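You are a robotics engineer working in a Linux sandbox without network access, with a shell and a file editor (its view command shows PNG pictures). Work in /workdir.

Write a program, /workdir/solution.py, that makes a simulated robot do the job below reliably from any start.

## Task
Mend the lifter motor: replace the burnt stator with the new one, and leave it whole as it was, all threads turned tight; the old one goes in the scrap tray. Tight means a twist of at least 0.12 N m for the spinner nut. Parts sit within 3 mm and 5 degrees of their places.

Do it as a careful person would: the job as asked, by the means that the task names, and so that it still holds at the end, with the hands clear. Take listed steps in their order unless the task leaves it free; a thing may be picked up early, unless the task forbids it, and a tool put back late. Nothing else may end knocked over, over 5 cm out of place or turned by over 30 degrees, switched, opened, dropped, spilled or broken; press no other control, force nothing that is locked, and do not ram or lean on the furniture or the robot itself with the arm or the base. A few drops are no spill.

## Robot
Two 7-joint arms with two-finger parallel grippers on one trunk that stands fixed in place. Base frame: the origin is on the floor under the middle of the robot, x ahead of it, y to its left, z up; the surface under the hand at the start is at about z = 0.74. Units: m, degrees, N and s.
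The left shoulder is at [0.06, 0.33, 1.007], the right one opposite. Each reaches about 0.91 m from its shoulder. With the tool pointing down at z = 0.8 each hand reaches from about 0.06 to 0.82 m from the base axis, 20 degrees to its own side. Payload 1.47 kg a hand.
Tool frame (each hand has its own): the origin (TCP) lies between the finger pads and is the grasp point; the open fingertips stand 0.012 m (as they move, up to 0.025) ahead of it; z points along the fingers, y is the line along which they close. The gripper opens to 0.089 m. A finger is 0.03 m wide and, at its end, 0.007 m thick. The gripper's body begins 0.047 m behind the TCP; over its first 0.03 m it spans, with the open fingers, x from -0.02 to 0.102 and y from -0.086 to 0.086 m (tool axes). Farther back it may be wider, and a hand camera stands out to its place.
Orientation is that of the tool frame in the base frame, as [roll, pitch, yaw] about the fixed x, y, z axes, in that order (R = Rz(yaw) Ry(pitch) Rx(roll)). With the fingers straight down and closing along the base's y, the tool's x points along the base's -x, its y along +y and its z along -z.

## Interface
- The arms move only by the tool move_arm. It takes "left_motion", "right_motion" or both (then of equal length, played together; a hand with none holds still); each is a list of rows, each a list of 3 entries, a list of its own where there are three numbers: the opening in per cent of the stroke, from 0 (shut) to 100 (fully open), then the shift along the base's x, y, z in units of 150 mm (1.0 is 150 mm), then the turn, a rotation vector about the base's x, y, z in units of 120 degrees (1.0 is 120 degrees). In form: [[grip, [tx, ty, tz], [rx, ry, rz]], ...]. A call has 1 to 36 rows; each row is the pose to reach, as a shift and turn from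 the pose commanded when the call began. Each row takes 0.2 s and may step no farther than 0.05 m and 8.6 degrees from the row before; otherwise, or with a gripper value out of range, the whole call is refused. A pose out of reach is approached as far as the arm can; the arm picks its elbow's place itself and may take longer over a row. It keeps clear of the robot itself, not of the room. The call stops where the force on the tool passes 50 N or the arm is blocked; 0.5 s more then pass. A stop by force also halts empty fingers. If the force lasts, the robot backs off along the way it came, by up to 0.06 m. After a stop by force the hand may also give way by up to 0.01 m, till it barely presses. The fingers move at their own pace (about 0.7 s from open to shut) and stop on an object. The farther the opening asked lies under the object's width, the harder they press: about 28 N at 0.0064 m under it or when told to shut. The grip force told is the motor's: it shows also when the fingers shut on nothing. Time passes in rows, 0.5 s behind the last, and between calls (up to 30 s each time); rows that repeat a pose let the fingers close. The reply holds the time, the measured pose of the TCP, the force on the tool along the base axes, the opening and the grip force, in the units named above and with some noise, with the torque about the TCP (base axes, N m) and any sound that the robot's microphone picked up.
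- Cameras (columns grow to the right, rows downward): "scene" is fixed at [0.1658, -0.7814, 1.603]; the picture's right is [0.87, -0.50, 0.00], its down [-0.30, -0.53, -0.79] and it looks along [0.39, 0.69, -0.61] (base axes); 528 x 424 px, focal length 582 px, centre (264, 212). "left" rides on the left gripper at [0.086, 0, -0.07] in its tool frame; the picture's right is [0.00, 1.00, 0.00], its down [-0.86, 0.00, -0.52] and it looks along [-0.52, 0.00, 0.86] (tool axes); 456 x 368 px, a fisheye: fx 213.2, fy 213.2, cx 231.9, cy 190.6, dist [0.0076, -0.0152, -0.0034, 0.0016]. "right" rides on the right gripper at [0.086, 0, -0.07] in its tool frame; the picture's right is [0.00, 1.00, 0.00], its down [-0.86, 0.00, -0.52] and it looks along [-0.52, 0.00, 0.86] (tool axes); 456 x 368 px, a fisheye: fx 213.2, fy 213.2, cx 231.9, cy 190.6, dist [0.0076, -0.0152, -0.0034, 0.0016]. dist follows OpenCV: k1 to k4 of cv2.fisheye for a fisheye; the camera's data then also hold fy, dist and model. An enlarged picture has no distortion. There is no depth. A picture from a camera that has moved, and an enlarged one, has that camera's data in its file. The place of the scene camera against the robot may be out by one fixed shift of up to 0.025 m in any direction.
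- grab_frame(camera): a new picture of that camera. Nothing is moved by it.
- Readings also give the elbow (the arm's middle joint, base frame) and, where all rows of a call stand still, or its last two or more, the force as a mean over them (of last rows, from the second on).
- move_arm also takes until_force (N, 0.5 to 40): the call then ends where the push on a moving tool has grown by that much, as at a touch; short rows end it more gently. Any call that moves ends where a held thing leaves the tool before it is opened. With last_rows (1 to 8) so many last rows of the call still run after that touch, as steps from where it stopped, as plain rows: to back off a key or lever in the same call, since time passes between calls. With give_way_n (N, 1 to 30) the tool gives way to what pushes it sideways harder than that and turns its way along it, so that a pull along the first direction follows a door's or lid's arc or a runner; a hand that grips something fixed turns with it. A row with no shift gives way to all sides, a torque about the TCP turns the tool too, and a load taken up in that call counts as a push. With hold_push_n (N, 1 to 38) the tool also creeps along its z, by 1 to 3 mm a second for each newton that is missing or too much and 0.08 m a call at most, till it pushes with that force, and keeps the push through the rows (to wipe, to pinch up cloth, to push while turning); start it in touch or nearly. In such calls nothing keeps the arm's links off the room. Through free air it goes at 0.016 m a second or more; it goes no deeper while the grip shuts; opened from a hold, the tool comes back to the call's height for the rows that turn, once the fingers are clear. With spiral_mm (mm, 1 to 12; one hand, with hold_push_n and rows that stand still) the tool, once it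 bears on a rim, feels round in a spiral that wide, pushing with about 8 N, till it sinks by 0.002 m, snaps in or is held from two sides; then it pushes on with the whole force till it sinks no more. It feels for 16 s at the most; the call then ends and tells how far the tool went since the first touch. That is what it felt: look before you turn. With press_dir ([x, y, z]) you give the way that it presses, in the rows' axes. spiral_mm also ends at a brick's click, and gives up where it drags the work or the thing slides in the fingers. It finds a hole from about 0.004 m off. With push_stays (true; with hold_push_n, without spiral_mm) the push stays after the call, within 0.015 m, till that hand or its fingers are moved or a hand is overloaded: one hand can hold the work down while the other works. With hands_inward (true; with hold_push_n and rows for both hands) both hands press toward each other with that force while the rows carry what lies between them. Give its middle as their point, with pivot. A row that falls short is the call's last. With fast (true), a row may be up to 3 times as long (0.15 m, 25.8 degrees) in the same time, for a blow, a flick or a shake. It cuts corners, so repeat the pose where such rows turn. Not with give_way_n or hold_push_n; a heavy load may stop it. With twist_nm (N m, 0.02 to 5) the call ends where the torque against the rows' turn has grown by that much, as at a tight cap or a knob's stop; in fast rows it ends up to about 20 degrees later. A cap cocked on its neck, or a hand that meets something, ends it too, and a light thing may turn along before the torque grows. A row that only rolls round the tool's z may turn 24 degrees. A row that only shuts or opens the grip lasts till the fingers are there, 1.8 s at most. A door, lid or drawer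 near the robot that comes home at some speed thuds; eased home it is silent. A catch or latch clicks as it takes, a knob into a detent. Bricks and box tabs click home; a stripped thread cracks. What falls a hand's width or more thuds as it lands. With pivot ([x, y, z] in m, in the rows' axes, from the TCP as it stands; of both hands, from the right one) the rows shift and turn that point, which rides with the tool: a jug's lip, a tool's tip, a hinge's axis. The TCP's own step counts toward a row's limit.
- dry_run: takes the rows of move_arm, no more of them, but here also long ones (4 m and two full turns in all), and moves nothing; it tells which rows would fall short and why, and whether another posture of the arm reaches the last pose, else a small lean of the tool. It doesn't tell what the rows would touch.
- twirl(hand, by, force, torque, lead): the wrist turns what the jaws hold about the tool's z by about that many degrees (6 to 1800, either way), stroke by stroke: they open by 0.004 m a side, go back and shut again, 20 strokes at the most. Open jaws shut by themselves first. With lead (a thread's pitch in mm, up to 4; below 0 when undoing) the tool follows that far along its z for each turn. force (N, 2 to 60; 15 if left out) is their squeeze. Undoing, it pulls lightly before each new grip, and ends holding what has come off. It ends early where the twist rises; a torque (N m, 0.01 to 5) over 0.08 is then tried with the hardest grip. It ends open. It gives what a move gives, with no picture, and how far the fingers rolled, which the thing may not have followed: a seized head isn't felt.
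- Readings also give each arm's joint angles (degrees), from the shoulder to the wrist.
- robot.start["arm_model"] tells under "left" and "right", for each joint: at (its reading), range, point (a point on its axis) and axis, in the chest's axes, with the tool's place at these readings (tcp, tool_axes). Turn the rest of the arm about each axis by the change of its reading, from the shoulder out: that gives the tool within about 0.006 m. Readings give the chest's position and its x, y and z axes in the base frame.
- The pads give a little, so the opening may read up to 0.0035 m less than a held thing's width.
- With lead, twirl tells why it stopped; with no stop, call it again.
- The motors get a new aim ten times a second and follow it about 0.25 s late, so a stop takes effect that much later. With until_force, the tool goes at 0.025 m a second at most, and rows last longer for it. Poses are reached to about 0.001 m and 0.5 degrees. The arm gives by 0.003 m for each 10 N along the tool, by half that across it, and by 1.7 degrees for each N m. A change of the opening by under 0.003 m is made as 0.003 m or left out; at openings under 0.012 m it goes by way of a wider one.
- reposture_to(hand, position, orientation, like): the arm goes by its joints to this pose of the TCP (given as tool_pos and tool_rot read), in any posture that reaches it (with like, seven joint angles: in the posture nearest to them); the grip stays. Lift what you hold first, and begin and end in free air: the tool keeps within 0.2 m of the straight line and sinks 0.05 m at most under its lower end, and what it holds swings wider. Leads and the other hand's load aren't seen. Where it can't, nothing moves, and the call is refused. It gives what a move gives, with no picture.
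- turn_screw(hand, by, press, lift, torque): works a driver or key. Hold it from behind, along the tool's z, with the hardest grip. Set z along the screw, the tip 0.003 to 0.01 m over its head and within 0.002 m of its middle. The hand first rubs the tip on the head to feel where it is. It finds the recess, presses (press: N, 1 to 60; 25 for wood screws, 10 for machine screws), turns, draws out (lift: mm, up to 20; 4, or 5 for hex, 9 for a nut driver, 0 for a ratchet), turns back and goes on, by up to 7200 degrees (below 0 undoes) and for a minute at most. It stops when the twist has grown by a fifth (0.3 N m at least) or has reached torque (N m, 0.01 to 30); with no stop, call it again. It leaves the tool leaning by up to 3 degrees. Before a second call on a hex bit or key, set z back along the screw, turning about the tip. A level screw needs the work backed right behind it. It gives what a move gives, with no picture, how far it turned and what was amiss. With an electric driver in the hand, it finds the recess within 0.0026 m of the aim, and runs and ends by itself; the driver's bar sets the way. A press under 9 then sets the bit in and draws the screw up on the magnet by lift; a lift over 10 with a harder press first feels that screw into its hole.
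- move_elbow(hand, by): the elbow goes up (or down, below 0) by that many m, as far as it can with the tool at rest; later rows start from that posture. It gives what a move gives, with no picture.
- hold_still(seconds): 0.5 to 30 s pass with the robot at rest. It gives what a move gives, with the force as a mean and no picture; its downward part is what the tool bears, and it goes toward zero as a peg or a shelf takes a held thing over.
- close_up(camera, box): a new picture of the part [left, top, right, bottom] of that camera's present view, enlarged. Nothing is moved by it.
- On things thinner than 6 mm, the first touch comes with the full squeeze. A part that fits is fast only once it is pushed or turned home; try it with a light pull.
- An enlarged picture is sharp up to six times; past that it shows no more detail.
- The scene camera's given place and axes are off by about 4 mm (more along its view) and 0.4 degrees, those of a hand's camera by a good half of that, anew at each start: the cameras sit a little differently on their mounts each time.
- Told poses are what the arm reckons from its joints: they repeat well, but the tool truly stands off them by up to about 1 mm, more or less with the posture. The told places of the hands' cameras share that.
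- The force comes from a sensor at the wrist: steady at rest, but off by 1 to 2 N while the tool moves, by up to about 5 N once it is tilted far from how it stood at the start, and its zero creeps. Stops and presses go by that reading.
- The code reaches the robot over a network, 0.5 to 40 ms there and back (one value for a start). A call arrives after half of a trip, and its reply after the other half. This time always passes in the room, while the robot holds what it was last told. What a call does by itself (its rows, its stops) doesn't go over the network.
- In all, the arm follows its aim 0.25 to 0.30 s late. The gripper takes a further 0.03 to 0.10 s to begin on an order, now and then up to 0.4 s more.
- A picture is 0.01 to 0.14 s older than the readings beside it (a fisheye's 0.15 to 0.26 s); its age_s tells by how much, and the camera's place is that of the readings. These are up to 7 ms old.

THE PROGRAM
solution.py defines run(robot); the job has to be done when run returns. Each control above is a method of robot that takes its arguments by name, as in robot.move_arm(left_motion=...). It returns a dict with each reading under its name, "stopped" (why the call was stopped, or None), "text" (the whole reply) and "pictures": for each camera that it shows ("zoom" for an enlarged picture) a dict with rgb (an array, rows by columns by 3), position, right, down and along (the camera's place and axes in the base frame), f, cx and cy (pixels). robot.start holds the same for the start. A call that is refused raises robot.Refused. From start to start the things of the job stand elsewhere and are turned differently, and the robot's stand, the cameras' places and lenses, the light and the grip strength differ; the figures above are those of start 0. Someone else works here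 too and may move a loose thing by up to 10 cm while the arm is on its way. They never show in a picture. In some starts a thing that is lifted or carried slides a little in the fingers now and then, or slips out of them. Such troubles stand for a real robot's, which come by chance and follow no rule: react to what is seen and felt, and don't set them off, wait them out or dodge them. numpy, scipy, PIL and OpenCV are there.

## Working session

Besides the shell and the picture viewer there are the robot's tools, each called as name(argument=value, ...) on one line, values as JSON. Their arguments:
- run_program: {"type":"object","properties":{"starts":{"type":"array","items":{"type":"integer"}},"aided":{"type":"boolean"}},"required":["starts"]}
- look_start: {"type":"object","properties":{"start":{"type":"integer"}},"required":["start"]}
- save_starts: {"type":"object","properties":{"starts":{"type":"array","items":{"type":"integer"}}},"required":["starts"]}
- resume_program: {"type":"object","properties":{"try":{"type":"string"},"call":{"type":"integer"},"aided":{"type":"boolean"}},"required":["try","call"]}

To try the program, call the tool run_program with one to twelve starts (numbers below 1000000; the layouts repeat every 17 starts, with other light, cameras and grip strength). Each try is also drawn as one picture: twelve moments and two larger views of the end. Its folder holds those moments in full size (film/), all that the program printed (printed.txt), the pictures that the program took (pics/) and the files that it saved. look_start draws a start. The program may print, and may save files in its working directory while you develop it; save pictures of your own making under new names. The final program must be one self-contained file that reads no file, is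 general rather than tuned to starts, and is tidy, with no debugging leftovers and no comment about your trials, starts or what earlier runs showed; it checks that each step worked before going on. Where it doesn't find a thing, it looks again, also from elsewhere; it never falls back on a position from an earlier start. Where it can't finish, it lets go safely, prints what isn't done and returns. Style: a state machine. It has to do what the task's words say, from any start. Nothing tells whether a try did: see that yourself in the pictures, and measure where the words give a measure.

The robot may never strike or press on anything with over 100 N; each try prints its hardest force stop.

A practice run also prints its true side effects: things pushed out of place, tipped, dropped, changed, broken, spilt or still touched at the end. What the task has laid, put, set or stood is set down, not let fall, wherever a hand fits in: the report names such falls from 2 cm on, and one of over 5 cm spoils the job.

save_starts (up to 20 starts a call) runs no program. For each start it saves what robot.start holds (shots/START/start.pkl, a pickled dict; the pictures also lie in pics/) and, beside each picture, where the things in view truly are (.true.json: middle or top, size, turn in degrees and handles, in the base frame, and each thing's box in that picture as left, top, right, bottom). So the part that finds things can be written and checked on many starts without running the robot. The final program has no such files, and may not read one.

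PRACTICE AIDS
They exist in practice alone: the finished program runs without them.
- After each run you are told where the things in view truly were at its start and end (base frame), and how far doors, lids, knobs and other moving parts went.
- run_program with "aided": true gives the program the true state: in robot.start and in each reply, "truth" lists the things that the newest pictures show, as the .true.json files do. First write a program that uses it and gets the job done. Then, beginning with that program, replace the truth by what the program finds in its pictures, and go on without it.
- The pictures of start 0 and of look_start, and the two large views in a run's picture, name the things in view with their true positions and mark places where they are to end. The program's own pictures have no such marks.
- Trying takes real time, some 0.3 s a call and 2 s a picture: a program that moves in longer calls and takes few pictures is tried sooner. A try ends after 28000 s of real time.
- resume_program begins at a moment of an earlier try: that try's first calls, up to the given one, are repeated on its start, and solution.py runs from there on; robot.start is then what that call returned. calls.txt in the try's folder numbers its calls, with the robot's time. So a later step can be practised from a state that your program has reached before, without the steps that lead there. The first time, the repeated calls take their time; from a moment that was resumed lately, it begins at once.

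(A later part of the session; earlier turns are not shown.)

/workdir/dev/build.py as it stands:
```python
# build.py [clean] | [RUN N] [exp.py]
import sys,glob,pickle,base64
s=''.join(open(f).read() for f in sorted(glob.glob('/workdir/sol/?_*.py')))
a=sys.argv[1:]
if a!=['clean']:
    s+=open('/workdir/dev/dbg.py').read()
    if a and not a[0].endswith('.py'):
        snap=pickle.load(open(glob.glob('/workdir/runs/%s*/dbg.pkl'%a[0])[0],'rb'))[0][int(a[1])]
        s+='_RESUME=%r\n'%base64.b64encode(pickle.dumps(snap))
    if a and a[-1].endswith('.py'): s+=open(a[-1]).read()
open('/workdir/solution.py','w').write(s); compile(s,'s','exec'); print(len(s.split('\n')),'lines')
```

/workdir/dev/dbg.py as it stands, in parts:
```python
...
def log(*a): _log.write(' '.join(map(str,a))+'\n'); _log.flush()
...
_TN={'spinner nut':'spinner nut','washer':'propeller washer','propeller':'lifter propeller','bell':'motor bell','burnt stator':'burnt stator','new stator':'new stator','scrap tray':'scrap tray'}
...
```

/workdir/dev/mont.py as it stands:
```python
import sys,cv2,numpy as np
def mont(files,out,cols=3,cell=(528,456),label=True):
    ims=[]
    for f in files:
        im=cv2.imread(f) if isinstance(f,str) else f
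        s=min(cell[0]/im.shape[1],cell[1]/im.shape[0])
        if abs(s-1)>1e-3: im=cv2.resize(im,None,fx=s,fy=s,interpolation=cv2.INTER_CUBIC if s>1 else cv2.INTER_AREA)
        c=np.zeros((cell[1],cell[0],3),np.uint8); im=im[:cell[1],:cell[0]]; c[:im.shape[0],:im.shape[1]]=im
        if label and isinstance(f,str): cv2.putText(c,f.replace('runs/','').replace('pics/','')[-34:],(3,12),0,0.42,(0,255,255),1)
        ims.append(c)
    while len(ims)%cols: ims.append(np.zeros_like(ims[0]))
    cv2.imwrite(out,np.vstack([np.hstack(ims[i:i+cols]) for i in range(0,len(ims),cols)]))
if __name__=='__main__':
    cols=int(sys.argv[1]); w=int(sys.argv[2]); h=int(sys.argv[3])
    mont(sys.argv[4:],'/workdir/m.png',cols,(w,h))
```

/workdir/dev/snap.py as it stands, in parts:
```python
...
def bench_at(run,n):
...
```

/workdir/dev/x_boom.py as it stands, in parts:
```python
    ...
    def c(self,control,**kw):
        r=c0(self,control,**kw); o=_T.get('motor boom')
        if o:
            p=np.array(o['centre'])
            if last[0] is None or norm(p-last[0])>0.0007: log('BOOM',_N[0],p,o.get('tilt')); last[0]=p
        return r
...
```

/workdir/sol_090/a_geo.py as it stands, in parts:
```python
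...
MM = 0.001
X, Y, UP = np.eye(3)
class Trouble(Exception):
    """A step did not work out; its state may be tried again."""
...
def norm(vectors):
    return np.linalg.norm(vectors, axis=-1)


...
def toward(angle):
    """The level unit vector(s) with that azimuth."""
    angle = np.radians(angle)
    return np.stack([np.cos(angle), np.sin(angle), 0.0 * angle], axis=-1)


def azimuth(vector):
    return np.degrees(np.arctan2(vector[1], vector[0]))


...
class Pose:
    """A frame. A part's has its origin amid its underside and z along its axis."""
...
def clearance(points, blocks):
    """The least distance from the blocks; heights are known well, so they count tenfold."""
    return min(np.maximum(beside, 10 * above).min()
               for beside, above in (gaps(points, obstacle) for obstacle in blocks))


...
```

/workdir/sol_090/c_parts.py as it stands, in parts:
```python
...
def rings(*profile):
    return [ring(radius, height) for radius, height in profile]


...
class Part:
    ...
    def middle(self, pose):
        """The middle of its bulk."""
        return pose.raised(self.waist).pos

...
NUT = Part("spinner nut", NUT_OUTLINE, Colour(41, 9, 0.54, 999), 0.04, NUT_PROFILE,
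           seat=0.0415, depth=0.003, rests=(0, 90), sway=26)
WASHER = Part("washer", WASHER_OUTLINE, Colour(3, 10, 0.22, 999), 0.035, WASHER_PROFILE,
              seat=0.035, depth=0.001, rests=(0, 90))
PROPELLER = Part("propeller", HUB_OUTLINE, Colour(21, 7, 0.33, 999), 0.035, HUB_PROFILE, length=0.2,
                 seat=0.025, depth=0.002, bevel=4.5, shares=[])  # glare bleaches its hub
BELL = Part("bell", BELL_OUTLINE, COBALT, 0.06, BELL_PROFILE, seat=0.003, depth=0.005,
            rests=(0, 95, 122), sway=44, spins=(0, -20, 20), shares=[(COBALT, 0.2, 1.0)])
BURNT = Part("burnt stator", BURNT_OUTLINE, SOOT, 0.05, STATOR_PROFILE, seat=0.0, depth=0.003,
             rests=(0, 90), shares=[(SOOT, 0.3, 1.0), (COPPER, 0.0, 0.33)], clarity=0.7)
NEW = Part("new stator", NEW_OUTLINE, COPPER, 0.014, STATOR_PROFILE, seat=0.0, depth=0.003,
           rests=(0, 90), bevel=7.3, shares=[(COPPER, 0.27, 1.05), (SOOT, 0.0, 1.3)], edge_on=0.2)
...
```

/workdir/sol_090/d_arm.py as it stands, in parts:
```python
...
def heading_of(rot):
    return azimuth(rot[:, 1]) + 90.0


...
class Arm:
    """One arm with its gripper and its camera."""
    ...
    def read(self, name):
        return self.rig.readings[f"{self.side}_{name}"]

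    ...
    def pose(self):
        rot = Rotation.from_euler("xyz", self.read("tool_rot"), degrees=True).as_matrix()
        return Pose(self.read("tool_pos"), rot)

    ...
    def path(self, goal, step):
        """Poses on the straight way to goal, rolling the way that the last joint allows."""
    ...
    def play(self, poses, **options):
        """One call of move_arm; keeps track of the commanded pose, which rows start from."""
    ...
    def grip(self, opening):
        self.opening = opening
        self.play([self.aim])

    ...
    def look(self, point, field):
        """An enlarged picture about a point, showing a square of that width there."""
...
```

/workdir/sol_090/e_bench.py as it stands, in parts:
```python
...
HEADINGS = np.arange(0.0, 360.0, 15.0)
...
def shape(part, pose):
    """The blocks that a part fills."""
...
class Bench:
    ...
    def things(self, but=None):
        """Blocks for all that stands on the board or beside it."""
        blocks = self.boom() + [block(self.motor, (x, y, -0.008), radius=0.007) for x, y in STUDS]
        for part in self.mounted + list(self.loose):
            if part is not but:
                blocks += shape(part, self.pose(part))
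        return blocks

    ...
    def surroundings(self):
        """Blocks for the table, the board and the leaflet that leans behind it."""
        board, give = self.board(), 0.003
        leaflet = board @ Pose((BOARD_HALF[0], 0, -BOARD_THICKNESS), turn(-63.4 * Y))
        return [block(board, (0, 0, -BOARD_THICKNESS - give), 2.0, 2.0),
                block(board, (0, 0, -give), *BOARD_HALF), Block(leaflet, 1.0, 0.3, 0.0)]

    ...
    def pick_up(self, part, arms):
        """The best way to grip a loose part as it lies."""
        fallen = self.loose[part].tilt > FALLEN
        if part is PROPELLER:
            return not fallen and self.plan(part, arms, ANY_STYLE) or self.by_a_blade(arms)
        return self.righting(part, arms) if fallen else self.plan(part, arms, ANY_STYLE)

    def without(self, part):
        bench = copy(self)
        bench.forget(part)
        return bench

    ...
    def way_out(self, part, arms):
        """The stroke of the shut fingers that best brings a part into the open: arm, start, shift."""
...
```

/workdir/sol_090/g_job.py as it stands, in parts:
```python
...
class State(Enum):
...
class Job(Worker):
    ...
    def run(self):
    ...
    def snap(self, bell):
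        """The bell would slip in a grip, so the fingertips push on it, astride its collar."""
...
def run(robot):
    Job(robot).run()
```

```bash
cd /workdir && cat > dev/x_slip.py <<'E'
def print(*a):
    log('PRINT',*a); ('Setback' in str(a[0])) or _bi.print(str(a[0])[:130])
def _EXPERIMENT(j):
    rng=np.random.default_rng(int(abs(j.arms[0].pose.pos[0])*1e5)+_SEED); done=Counter(); mv=Arm.move
    quota={BURNT:2,NEW:2,BELL:2,WASHER:1,NUT:1,PROPELLER:1}
    def move(self,goal,step=0.04):
        h=j.hold
        if h and h.arm is self and not h.thin and done[h.part]<quota[h.part] and norm(goal.pos-self.aim.pos)>0.02 and rng.random()<0.4 and not j.helper:
            done[h.part]+=1; poses=list(self.path(goal,step)[0]); k=rng.integers(len(poses))
            if k==0: poses=[Pose(self.aim.pos+(poses[0].pos-self.aim.pos)*rng.uniform(0.3,1),poses[0].rot)]
            self.play(poses[:k+1]); self.grip(h.part.width+0.004); self.grip(0.0); self.look(self.pose.pos-0.05*UP,0.3)
            o=_T[_TN[h.part.name]]; log('SPOIL',h.part.name,'from',np.round((self.pose.pos-j.bench.motor.pos)/MM),'lies at',np.round((o['centre']-j.bench.motor.pos)/MM),'tilt',o['tilt'])
            raise Trouble('spoiled')
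        return mv(self,goal,step)
    Arm.move=move
    fd=j.find; lost=[0]
    def find(part):
        try: fd(part)
        except Trouble as t:
            if 'nowhere' in str(t):
                lost[0]+=1; log('NOWHERE',part.name,_T[_TN[part.name]]['centre'],_T[_TN[part.name]]['tilt'])
                if lost[0]>1: raise RuntimeError('ABORT '+str(t))
            raise
    j.find=find; j.handlers[State.SEARCH]=find
    j.run()
_SEED=1
E
python dev/build.py dev/x_slip.py
```

```text
2108 lines
```

run_program(starts=[0,2,3,5,8], aided=true)

```text
start 0: the program ran to its end; ended at 1277 s after 541 calls; force stops 0; side effects: none; picture: runs/092_start0/film.png
truly, at the start (base frame, m): new stator middle [0.596, -0.175, 0.761], turned 148.0 degrees; lifter propeller middle [0.64, 0.03, 0.808], turned -90.0 degrees; propeller washer middle [0.64, 0.03, 0.816], turned -90.0 degrees; motor bell middle [0.64, 0.03, 0.804], turned -90.0 degrees; spinner nut middle [0.64, 0.03, 0.832], turned -90.0 degrees; scrap tray top [0.704, -0.086, 0.758], turned 122.0 degrees; motor boom middle [0.64, 0.096, 0.774], turned -90.0 degrees; motor repair board middle [0.64, 0.03, 0.755], turned -90.0 degrees
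truly, at the end (base frame, m): new stator middle [0.641, 0.03, 0.785], turned -179.0 degrees; lifter propeller middle [0.64, 0.03, 0.808], turned -90.0 degrees; propeller washer middle [0.64, 0.03, 0.816], turned 142.0 degrees; motor bell middle [0.64, 0.03, 0.804], turned 30.0 degrees; spinner nut middle [0.64, 0.03, 0.832], turned 143.0 degrees; burnt stator middle [0.705, -0.086, 0.765], turned -125.0 degrees; scrap tray top [0.704, -0.086, 0.758], turned 122.0 degrees; orange crew t-shirt middle [0.399, -0.55, 0.77], its own corners (two of the hem, then the upper outer ends) [[0.321, -0.529, 0.742], [0.387, -0.579, 0.745], [0.386, -0.636, 0.741], [0.343, -0.461, 0.741]], the middle of its top edge [0.497, -0.575, 0.749], 18% lying open; motor boom middle [0.64, 0.096, 0.774], turned -90.0 degrees; video plug middle [0.453, 0.658, 0.746], turned 90.0 degrees; scrap tray middle [0.704, -0.086, 0.766], turned 122.0 degrees; motor repair board middle [0.64, 0.03, 0.755], turned -90.0 degrees
The motor is mended, and the burnt stator lies in the scrap tray.

start 2: the program ran to its end; ended at 1231 s after 594 calls; force stops 0; side effects: none; picture: runs/092_start2/film.png
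truly, at the start (base frame, m): new stator middle [0.689, -0.028, 0.761], turned -99.0 degrees; lifter propeller middle [0.69, 0.08, 0.808], turned -90.0 degrees; propeller washer middle [0.69, 0.08, 0.816], turned -90.0 degrees; motor bell middle [0.69, 0.08, 0.804], turned -90.0 degrees; spinner nut middle [0.69, 0.08, 0.832], turned -90.0 degrees; scrap tray top [0.784, 0.0, 0.758], turned -147.0 degrees; motor boom middle [0.69, 0.146, 0.774], turned -90.0 degrees; motor repair board middle [0.69, 0.08, 0.755], turned -90.0 degrees
truly, at the end (base frame, m): new stator middle [0.69, 0.079, 0.785], turned 149.0 degrees; lifter propeller middle [0.69, 0.079, 0.808], turned -88.0 degrees; propeller washer middle [0.69, 0.079, 0.816], turned -97.0 degrees; motor bell middle [0.69, 0.08, 0.804], turned 149.0 degrees; spinner nut middle [0.69, 0.08, 0.832], turned -9.0 degrees; burnt stator middle [0.785, 0.0, 0.765], turned 168.0 degrees; scrap tray top [0.784, 0.0, 0.758], turned -147.0 degrees; orange crew t-shirt middle [0.449, -0.5, 0.77], its own corners (two of the hem, then the upper outer ends) [[0.371, -0.479, 0.742], [0.437, -0.529, 0.745], [0.436, -0.586, 0.741], [0.393, -0.411, 0.741]], the middle of its top edge [0.547, -0.525, 0.749], 18% lying open; motor boom middle [0.69, 0.145, 0.774], turned -90.0 degrees; motor repair board middle [0.69, 0.08, 0.755], turned -90.0 degrees; video plug middle [0.503, 0.708, 0.746], turned 90.0 degrees
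The motor is mended, and the burnt stator lies in the scrap tray.

start 3: the program ran to its end; ended at 1083 s after 380 calls; force stops 0; side effects: none; picture: runs/092_start3/film.png
truly, at the start (base frame, m): new stator middle [0.682, -0.035, 0.761], turned -144.0 degrees; lifter propeller middle [0.69, 0.08, 0.808], turned -90.0 degrees; propeller washer middle [0.69, 0.08, 0.816], turned -90.0 degrees; motor bell middle [0.69, 0.08, 0.804], turned -90.0 degrees; spinner nut middle [0.69, 0.08, 0.832], turned -90.0 degrees; scrap tray top [0.773, -0.114, 0.758], turned 12.0 degrees; scrap tray middle [0.773, -0.114, 0.766], turned 12.0 degrees; motor repair board middle [0.69, 0.08, 0.755], turned -90.0 degrees
truly, at the end (base frame, m): new stator middle [0.691, 0.08, 0.785], turned -148.0 degrees; lifter propeller middle [0.691, 0.08, 0.808], turned -90.0 degrees; propeller washer middle [0.691, 0.08, 0.816], turned 157.0 degrees; motor bell middle [0.691, 0.08, 0.804], turned -150.0 degrees; spinner nut middle [0.691, 0.08, 0.832], turned 29.0 degrees; burnt stator middle [0.773, -0.113, 0.765], turned -33.0 degrees; scrap tray top [0.773, -0.114, 0.758], turned 12.0 degrees; orange crew t-shirt middle [0.449, -0.5, 0.77], its own corners (two of the hem, then the upper outer ends) [[0.371, -0.479, 0.742], [0.437, -0.529, 0.745], [0.436, -0.586, 0.741], [0.393, -0.411, 0.741]], the middle of its top edge [0.547, -0.525, 0.749], 18% lying open; motor boom middle [0.69, 0.146, 0.774], turned -90.0 degrees; motor repair board middle [0.69, 0.08, 0.755], turned -90.0 degrees; video plug middle [0.503, 0.708, 0.746], turned 90.0 degrees
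The motor is mended, and the burnt stator lies in the scrap tray.

start 5: the program ran to its end; ended at 2006 s after 810 calls; force stops 0; side effects: none; picture: runs/092_start5/film.png
truly, at the start (base frame, m): new stator middle [0.776, 0.071, 0.761], turned 101.0 degrees; lifter propeller middle [0.69, 0.08, 0.808], turned -90.0 degrees; propeller washer middle [0.69, 0.08, 0.816], turned -90.0 degrees; motor bell middle [0.69, 0.08, 0.804], turned -90.0 degrees; spinner nut middle [0.69, 0.08, 0.832], turned -90.0 degrees; scrap tray top [0.727, -0.155, 0.753], turned -16.0 degrees; motor boom middle [0.69, 0.146, 0.774], turned -90.0 degrees; orange crew t-shirt middle [0.449, -0.5, 0.77], its own corners (two of the hem, then the upper outer ends) [[0.371, -0.479, 0.742], [0.437, -0.529, 0.745], [0.436, -0.586, 0.741], [0.393, -0.411, 0.741]], the middle of its top edge [0.547, -0.525, 0.749], 18% lying open; scrap tray middle [0.727, -0.156, 0.761], turned -16.0 degrees; motor repair board middle [0.69, 0.08, 0.755], turned -90.0 degrees
truly, at the end (base frame, m): new stator middle [0.691, 0.081, 0.785], turned 93.0 degrees; lifter propeller middle [0.629, 0.18, 0.759], turned -89.0 degrees; propeller washer middle [0.65, 0.015, 0.757], turned -61.0 degrees; motor bell middle [0.645, 0.085, 0.768], turned 115.0 degrees; spinner nut middle [0.613, 0.017, 0.766], turned 21.0 degrees; burnt stator middle [0.727, -0.167, 0.759], turned 46.0 degrees; scrap tray top [0.726, -0.166, 0.752], turned -13.0 degrees; orange crew t-shirt middle [0.449, -0.5, 0.77], its own corners (two of the hem, then the upper outer ends) [[0.371, -0.479, 0.742], [0.437, -0.529, 0.745], [0.436, -0.586, 0.741], [0.393, -0.411, 0.741]], the middle of its top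 edge [0.547, -0.525, 0.749], 18% lying open; motor boom middle [0.69, 0.146, 0.774], turned -90.0 degrees; scrap tray middle [0.726, -0.168, 0.759], turned -13.0 degrees; motor repair board middle [0.69, 0.08, 0.755], turned -90.0 degrees; video plug middle [0.503, 0.708, 0.746], turned 90.0 degrees
Not done: could not push the bell into the open, nor do what follows.

start 8: the program ran to its end; ended at 898 s after 368 calls; force stops 0; side effects: none; picture: runs/092_start8/film.png
truly, at the start (base frame, m): new stator middle [0.605, 0.034, 0.761], turned -66.0 degrees; lifter propeller middle [0.64, 0.18, 0.808], turned -90.0 degrees; propeller washer middle [0.64, 0.18, 0.816], turned -90.0 degrees; motor bell middle [0.64, 0.18, 0.804], turned -90.0 degrees; spinner nut middle [0.64, 0.18, 0.832], turned -90.0 degrees; burnt stator middle [0.64, 0.18, 0.785], turned -90.0 degrees; scrap tray top [0.713, 0.096, 0.758], turned 170.0 degrees; motor boom middle [0.64, 0.246, 0.774], turned -90.0 degrees; orange crew t-shirt middle [0.398, -0.4, 0.77], its own corners (two of the hem, then the upper outer ends) [[0.321, -0.379, 0.742], [0.387, -0.429, 0.745], [0.386, -0.486, 0.741], [0.343, -0.311, 0.741]], the middle of its top edge [0.497, -0.425, 0.749], 18% lying open; motor repair board middle [0.64, 0.18, 0.755], turned -90.0 degrees
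truly, at the end (base frame, m): new stator middle [0.641, 0.181, 0.785], turned -60.0 degrees; lifter propeller middle [0.641, 0.181, 0.808], turned -89.0 degrees; propeller washer middle [0.64, 0.181, 0.816], turned 23.0 degrees; motor bell middle [0.64, 0.181, 0.804], turned 151.0 degrees; spinner nut middle [0.64, 0.181, 0.832], turned -130.0 degrees; burnt stator middle [0.714, 0.096, 0.765], turned -174.0 degrees; scrap tray top [0.713, 0.096, 0.758], turned 170.0 degrees; orange crew t-shirt middle [0.398, -0.4, 0.77], its own corners (two of the hem, then the upper outer ends) [[0.321, -0.379, 0.742], [0.387, -0.429, 0.745], [0.386, -0.486, 0.741], [0.343, -0.311, 0.741]], the middle of its top edge [0.497, -0.425, 0.749], 18% lying open; motor boom middle [0.64, 0.246, 0.774], turned -90.0 degrees; motor repair board middle [0.64, 0.18, 0.755], turned -90.0 degrees; scrap tray middle [0.713, 0.096, 0.766], turned 170.0 degrees
The motor is mended, and the burnt stator lies in the scrap tray.
```

```bash
cd /workdir && grep -c SPOIL runs/092_*/log.txt | tr '\n' ' '; echo; grep -nE "SPOIL bell" -A3000 runs/092_start5/log.txt | grep -E "STATE|SPOIL|FOUND|PRINT|NOWHERE" | cut -c1-150 | tail -32; n=$(grep -n "STATE.*SHOVE" runs/092_start5/log.txt | tail -1 | cut -d: -f1); sed -n "$n,$((n+7))p" runs/092_start5/log.txt | cut -c1-170; python dev/mont.py 2 450 450 $(ls runs/092_start5/fit_*.jpg | tail -1) $(ls runs/092_start5/pics/*zoom.png | tail -3 | head -1)
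```

```text
runs/092_start0/log.txt:7 runs/092_start2/log.txt:9 runs/092_start3/log.txt:4 runs/092_start5/log.txt:8 runs/092_start8/log.txt:7 
493-PRINT Setback while trying to push the bell into the open: no hand has room to push it.
499-  FOUND scrap tray [ 0.7264 -0.1673  0.748 ] tilt 0 0.48/0.48/0.63*/0.68 was [-1. -0. -0.] err [0.4 0.7 1. ] tt 10
596-  FOUND bell [0.6506 0.0661 0.7809] tilt 122 0.22/0.22/0.20/0.30* was None err [ 0.1 -0.2  0.7] tt 123
601-STATE 423 SHOVE bell t 1022.4
602-PRINT Setback while trying to push the bell into the open: no hand has room to push it.
609-  FOUND scrap tray [ 0.7262 -0.1673  0.7476] tilt 0 0.47/0.47/0.62*/0.66 was [0. 0. 0.] err [0.2 0.7 0.6] tt 10
704-  FOUND bell [0.6504 0.0662 0.7796] tilt 122 0.26*/0.26*/0.28/0.30 was None err [-0.3 -0.1 -0.6] tt 123
709-STATE 485 SHOVE bell t 1176.6
710-PRINT Setback while trying to push the bell into the open: no hand has room to push it.
717-  FOUND scrap tray [ 0.7264 -0.1674  0.7478] tilt 0 0.46/0.46/0.63*/0.67 was [-0.  0. -0.] err [0.4 0.6 0.8] tt 10
821-  FOUND bell [0.6506 0.0666 0.7802] tilt 122 0.28*/0.28*/0.26/0.29 was None err [ 0.1  0.3 -0. ] tt 123
826-STATE 551 SHOVE bell t 1342.0
827-PRINT Setback while trying to push the bell into the open: no hand has room to push it.
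834-  FOUND scrap tray [ 0.7263 -0.1672  0.7477] tilt 0 0.48/0.48/0.63*/0.68 was [ 0. -0.  0.] err [0.3 0.8 0.7] tt 10
925-  FOUND bell [0.6504 0.0662 0.7809] tilt 122 0.24*/0.24*/0.26/0.31 was None err [-0.1 -0.1  0.7] tt 123
930-STATE 611 SHOVE bell t 1490.0
931-PRINT Setback while trying to push the bell into the open: no hand has room to push it.
938-  FOUND scrap tray [ 0.726  -0.1673  0.7478] tilt 0 0.47/0.47/0.62*/0.68 was [ 0.  0. -0.] err [-0.   0.7  0.8] tt 10
1020-  FOUND bell [0.6505 0.0664 0.7809] tilt 122 0.29*/0.29*/0.29/0.32 was None err [-0.   0.1  0.7] tt 123
1025-STATE 669 SHOVE bell t 1639.3
1026-PRINT Setback while trying to push the bell into the open: no hand has room to push it.
1033-  FOUND scrap tray [ 0.7261 -0.167   0.7475] tilt 0 0.48/0.48/0.63*/0.68 was [-0. -0.  0.] err [0.1 1.  0.5] tt 10
1060-  FOUND bell [0.6506 0.0663 0.7809] tilt 122 0.82*/0.82*/0.86/0.88 was None err [-0.  -0.1  0.7] tt 123
1065-STATE 693 SHOVE bell t 1708.3
1066-PRINT Setback while trying to push the bell into the open: no hand has room to push it.
1073-  FOUND scrap tray [ 0.7262 -0.1674  0.7476] tilt 0 0.50/0.50/0.65*/0.69 was [-0.  0. -0.] err [0.2 0.6 0.6] tt 10
1160-  FOUND bell [0.6505 0.0661 0.7809] tilt 122 0.78*/0.78*/0.78 was None err [ 0.  -0.2  0.7] tt 123
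1165-STATE 753 SHOVE bell t 1857.2
1166-PRINT Setback while trying to push the bell into the open: no hand has room to push it.
1173-  FOUND scrap tray [ 0.7263 -0.1675  0.7477] tilt 0 0.48/0.48/0.62*/0.68 was [-0.  0. -0.] err [0.3 0.5 0.7] tt 10
1256-  FOUND bell [0.6505 0.0662 0.7809] tilt 122 0.80*/0.80*/0.82/0.82 was None err [-0.  -0.   0.7] tt 123
1262-PRINT Not done: could not push the bell into the open, nor do what follows.
STATE 753 SHOVE bell t 1857.2
PRINT Setback while trying to push the bell into the open: no hand has room to push it.
 state 753 REVIEW bell t 1857.2
  754 move<move<travel L 7 [0.5685, 0.1287, 0.9841] [-179.9, -25.2, -21.9] J7 -13.6 E1.30 F [0.67, 0.58, 1.36] g 0.0889   
  756 move<move<travel L 10 [0.4796, 0.3599, 1.0004] [-179.7, -15.1, -0.2] J7 -25.8 E1.28 F [1.04, 0.71, 1.37] g 0.0889   
  757 move<move<travel R 10 [0.6539, -0.1849, 0.8773] [-179.9, -25.1, 13.7] J7 31.0 E1.25 F [0.15, 0.7, 0.07] g 0.0889   
  758 FIT <genexpr> scrap tray 0.67 [ 0.7262 -0.1646  0.7482] tilt 9.6 yaw -13.5 moved [0.1 2.8 8.2] err [0.3 1.4 1. ] true tilt 10 yaw -13.0
  758 FIT <genexpr> scrap tray 0.68 [ 0.7262 -0.1645  0.7484] tilt 10.0 yaw -13.5 moved [-0.  -0.8 -2.4] err [0.2 1.4 1.2] true tilt 10 yaw -13.0
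```

View /workdir/m.png

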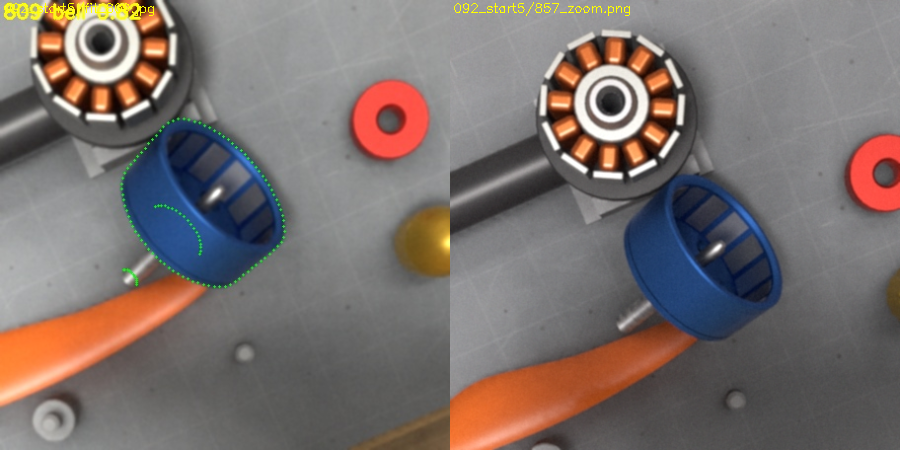

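```bash
cd /workdir && sed -n 104,131p sol/a_geo.py && python - <<'E'
exec(open('/workdir/dev/snap.py').read())
import time
b,arms=bench_at('092_start5',753)
pose=b.loose[BELL]; body=pose(np.concatenate(rings(*BELL.profile))[::10])
for p,v in b.loose.items():
    if p is not BELL: print(p.name,round(clearance(body,shape(p,v)),4))
for o in (None,PROPELLER,WASHER):
    t=time.time(); c=b.without(o); w=c.way_out(BELL,arms); print(o and o.name,c.pick_up(BELL,arms) is not None,w and (w[0].side,np.round((w[1].pos-BELL.middle(pose))/MM),round(heading_of(w[1].rot)),np.round(w[2]/MM)),round(time.time()-t,1))
print(b.pick_up(PROPELLER,arms) is not None, azimuth(pose.axis))
blocks=b.without(PROPELLER).things(but=BELL)+b.surroundings()
for way in azimuth(pose.axis)+HEADINGS[::2]: print(round(way),[round(clearance(body+l*toward(way),blocks)/MM,1) for l in (0,0.008,0.016,0.025)],end='; ')
E
```

```text
# An obstacle: all that lies under a rectangle, widened by radius. top is the rectangle's frame.
Block = namedtuple("Block", "top half_x half_y radius")


def block(frame, middle, half_x=0.0, half_y=0.0, radius=0.0):
    return Block(frame @ Pose(middle), half_x, half_y, radius)


def gaps(points, obstacle):
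    """How far points are beside a block, and how far above it."""
    local = obstacle.top.inverse()(points)
    beside = np.maximum(np.abs(local[..., :2]) - [obstacle.half_x, obstacle.half_y], 0.0)
    return norm(beside) - obstacle.radius, local[..., 2]


def clearance(points, blocks):
    """The least distance from the blocks; heights are known well, so they count tenfold."""
    return min(np.maximum(beside, 10 * above).min()
               for beside, above in (gaps(points, obstacle) for obstacle in blocks))


def covered(points, eye, blocks):
    """Whether an eye sees one of the blocks in the direction of each point."""
    rays = points + np.linspace(-0.02, 0.16, 10)[:, None, None] * (eye - points)
    return np.any([(beside < 0.004) & (above < 0.002)
                   for beside, above in (gaps(rays, obstacle) for obstacle in blocks)], axis=(0, 1))Traceback (most recent call last):
  File "<stdin>", line 4, in <module>
KeyError: <__main__.Part object at 0x7f98a9ba2520>
```

```bash
cd /workdir && ls && diff -r sol sol_090 && echo same && python dev/build.py clean && diff solution.py dev/clean_090.py && echo clean_identical && wc -l solution.py
```

```text
dev
m.png
m0.png
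m1.png
m_end.png
m_nut.png
m_washer.png
pics
runs
shots
sol
sol_022
sol_044
sol_049
sol_056
sol_061
sol_065
sol_081
sol_090
solution.py
start0
same
1981 lines
clean_identical
1980 solution.py
```

```bash
cd /workdir && grep -n "def \|^class " sol/e_bench.py sol/f_work.py sol/g_job.py && cat dev/snap.py
```

```text
sol/e_bench.py:27:def face_up(pose):
sol/e_bench.py:34:def shape(part, pose):
sol/e_bench.py:46:def grip_on(part, heading, style=Style()):
sol/e_bench.py:57:def clasp(part, rot, leans, offset):
sol/e_bench.py:76:class Bench:
sol/e_bench.py:79:    def __init__(self):
sol/e_bench.py:87:    def board(self):
sol/e_bench.py:91:    def floor(self, point, margin=0.0):
sol/e_bench.py:97:    def grounded(self, part, pose):
sol/e_bench.py:101:    def perches(self, point):
sol/e_bench.py:106:    def sunk(self, part, pose):
sol/e_bench.py:111:    def seat(self, part):
sol/e_bench.py:115:    def pose(self, part):
sol/e_bench.py:118:    def knows(self, part):
sol/e_bench.py:121:    def in_tray(self, part):
sol/e_bench.py:127:    def forget(self, part):
sol/e_bench.py:131:    def boom(self):
sol/e_bench.py:138:    def things(self, but=None):
sol/e_bench.py:146:    def lookalikes(self, part):
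sol/e_bench.py:152:    def in_view(self, part, eye):
sol/e_bench.py:157:    def surroundings(self):
sol/e_bench.py:164:    def top(self):
sol/e_bench.py:169:    def above(self, pose):
sol/e_bench.py:174:    def cost(self, arm, tool, skin, blocks):
sol/e_bench.py:186:    def room(self, part, tool):
sol/e_bench.py:191:    def aversion(self, part, headings):
sol/e_bench.py:195:    def plan(self, part, arms, styles, target=None, period=15):
sol/e_bench.py:216:    def righting(self, part, arms):
sol/e_bench.py:239:    def by_a_blade(self, arms):
sol/e_bench.py:254:    def pick_up(self, part, arms):
sol/e_bench.py:261:    def without(self, part):
sol/e_bench.py:266:    def blocker(self, part, arms):
sol/e_bench.py:273:    def under_blades(self, part, arms):
sol/e_bench.py:281:    def way_out(self, part, arms):
sol/e_bench.py:296:    def skimming(self, point, shift):
sol/e_bench.py:300:    def blade_strokes(self, propeller, blocks):
sol/e_bench.py:312:    def round_strokes(self, part, blocks):
sol/e_bench.py:333:    def spots(self, part, fitter):
sol/e_bench.py:352:    def best_turn(self, hold, spot, arms):
sol/f_work.py:13:def variants(part, pose, tilts=(0,)):
sol/f_work.py:20:def likeliest(fits, margin):
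sol/f_work.py:26:def drawn_up(tool, rise):
sol/f_work.py:32:class Worker:
sol/f_work.py:35:    def __init__(self, robot):
sol/f_work.py:45:    def nearest(self, point):
sol/f_work.py:48:    def above(self, pose):
sol/f_work.py:51:    def travel(self, arm, goal):
sol/f_work.py:59:    def lower(self, arm, goal):
sol/f_work.py:67:    def calibrate(self, arm):
sol/f_work.py:75:    def hover(self, point, height, arm=None):
sol/f_work.py:87:    def overlook(self, point, arm=None):
sol/f_work.py:91:    def approach_motor(self):
sol/f_work.py:99:    def balance_colours(self, arm):
sol/f_work.py:106:    def sight(self, arm, part, guesses, radius):
sol/f_work.py:141:    def inverted(self, arm, part, pose):
sol/f_work.py:149:    def blades(self, arm, hub):
sol/f_work.py:159:    def on_edge(self, arm, rough):
sol/f_work.py:169:    def candidates(self, view, part, any_colour):
sol/f_work.py:179:    def sightings(self, part, last_seen):
sol/f_work.py:195:    def identify(self, part, rough):
sol/f_work.py:207:    def find(self, part):
sol/f_work.py:225:    def strays(self):
sol/f_work.py:229:        def is_there(part, pose):
sol/f_work.py:236:    def find_motor(self):
sol/f_work.py:257:    def measure_motor(self, arm):
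sol/f_work.py:278:    def measure_seat(self, arm, part):
sol/f_work.py:302:    def measure(self, arm, part):
sol/f_work.py:328:    def measure_hold(self):
sol/f_work.py:351:    def aim_at(self, part, plan):
sol/f_work.py:358:    def reach(self, part, plan):
sol/f_work.py:377:    def grasp(self, part, plan):
sol/f_work.py:388:    def snagged(self, arm, part):
sol/f_work.py:395:    def lift(self, hold):
sol/f_work.py:411:    def choose(self, part, arms, styles):
sol/f_work.py:417:    def take(self, part, plan):
sol/f_work.py:421:    def check_hold(self):
sol/f_work.py:427:    def tool_for(self, target):
sol/f_work.py:431:    def stand_back(self, target, back, aside):
sol/f_work.py:437:    def release(self):
sol/f_work.py:445:    def set_down(self, target):
sol/f_work.py:462:    def tip_over(self, target):
sol/f_work.py:475:    def park(self):
sol/f_work.py:487:    def let_down(self):
sol/g_job.py:4:class State(Enum):
sol/g_job.py:33:class Job(Worker):
sol/g_job.py:36:    def __init__(self, robot):
sol/g_job.py:48:    def old_yaw(self, part):
sol/g_job.py:52:    def skew(self, part):
sol/g_job.py:56:    def step(self):
sol/g_job.py:76:    def due(self):
sol/g_job.py:98:    def run(self):
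sol/g_job.py:118:    def recover(self):
sol/g_job.py:135:    def relax(self):
sol/g_job.py:143:    def survey(self, _):
sol/g_job.py:154:    def review(self, _):
sol/g_job.py:162:    def relocate(self, part):
sol/g_job.py:166:    def shove(self, part):
sol/g_job.py:181:    def unscrew(self, nut):
sol/g_job.py:201:    def lift_off(self, part):
sol/g_job.py:205:    def pull_off(self, bell):
sol/g_job.py:231:    def scrap(self, stator):
sol/g_job.py:249:    def fit(self, part):
sol/g_job.py:274:    def slide_on(self):
sol/g_job.py:291:    def can_twirl(self):
sol/g_job.py:296:    def is_down(self, seat):
sol/g_job.py:299:    def align(self, part):
sol/g_job.py:309:    def measure_turn(self, part):
sol/g_job.py:313:    def snap(self, bell):
sol/g_job.py:330:    def tighten(self, nut):
sol/g_job.py:339:    def inspect(self, nut):
sol/g_job.py:357:def run(robot):
exec(open('/workdir/dev/off.py').read())
_P={p.name:p for p in OLD_BUILD+[NEW,TRAY]}
def bench_at(run,n):
    S=pickle.load(open(glob.glob('/workdir/runs/%s*/dbg.pkl'%run)[0],'rb'))[0][n]
    b=Bench(); b.motor=Pose(*S['motor']); b.mounted=[_P[k] for k in S['mounted']]; b.loose={_P[k]:Pose(*v) for k,v in S['loose'].items()}
    b.yaws={_P[k]:v for k,v in S['yaws'].items()}; b.slackness=S['slack']
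    arms=[]
    for side,d in zip(('left','right'),S['arms']):
        a=Arm.__new__(Arm); a.side=side
        chest=Pose(S['start']['chest position'],np.array(S['start']['chest axes']).T)
        a.shoulder=chest(S['start']['arm_model'][side]['point'][0]); a.aim=Pose(*d['aim']); a.mount=Pose(*d['mount']); arms.append(a)
    return b,arms
```

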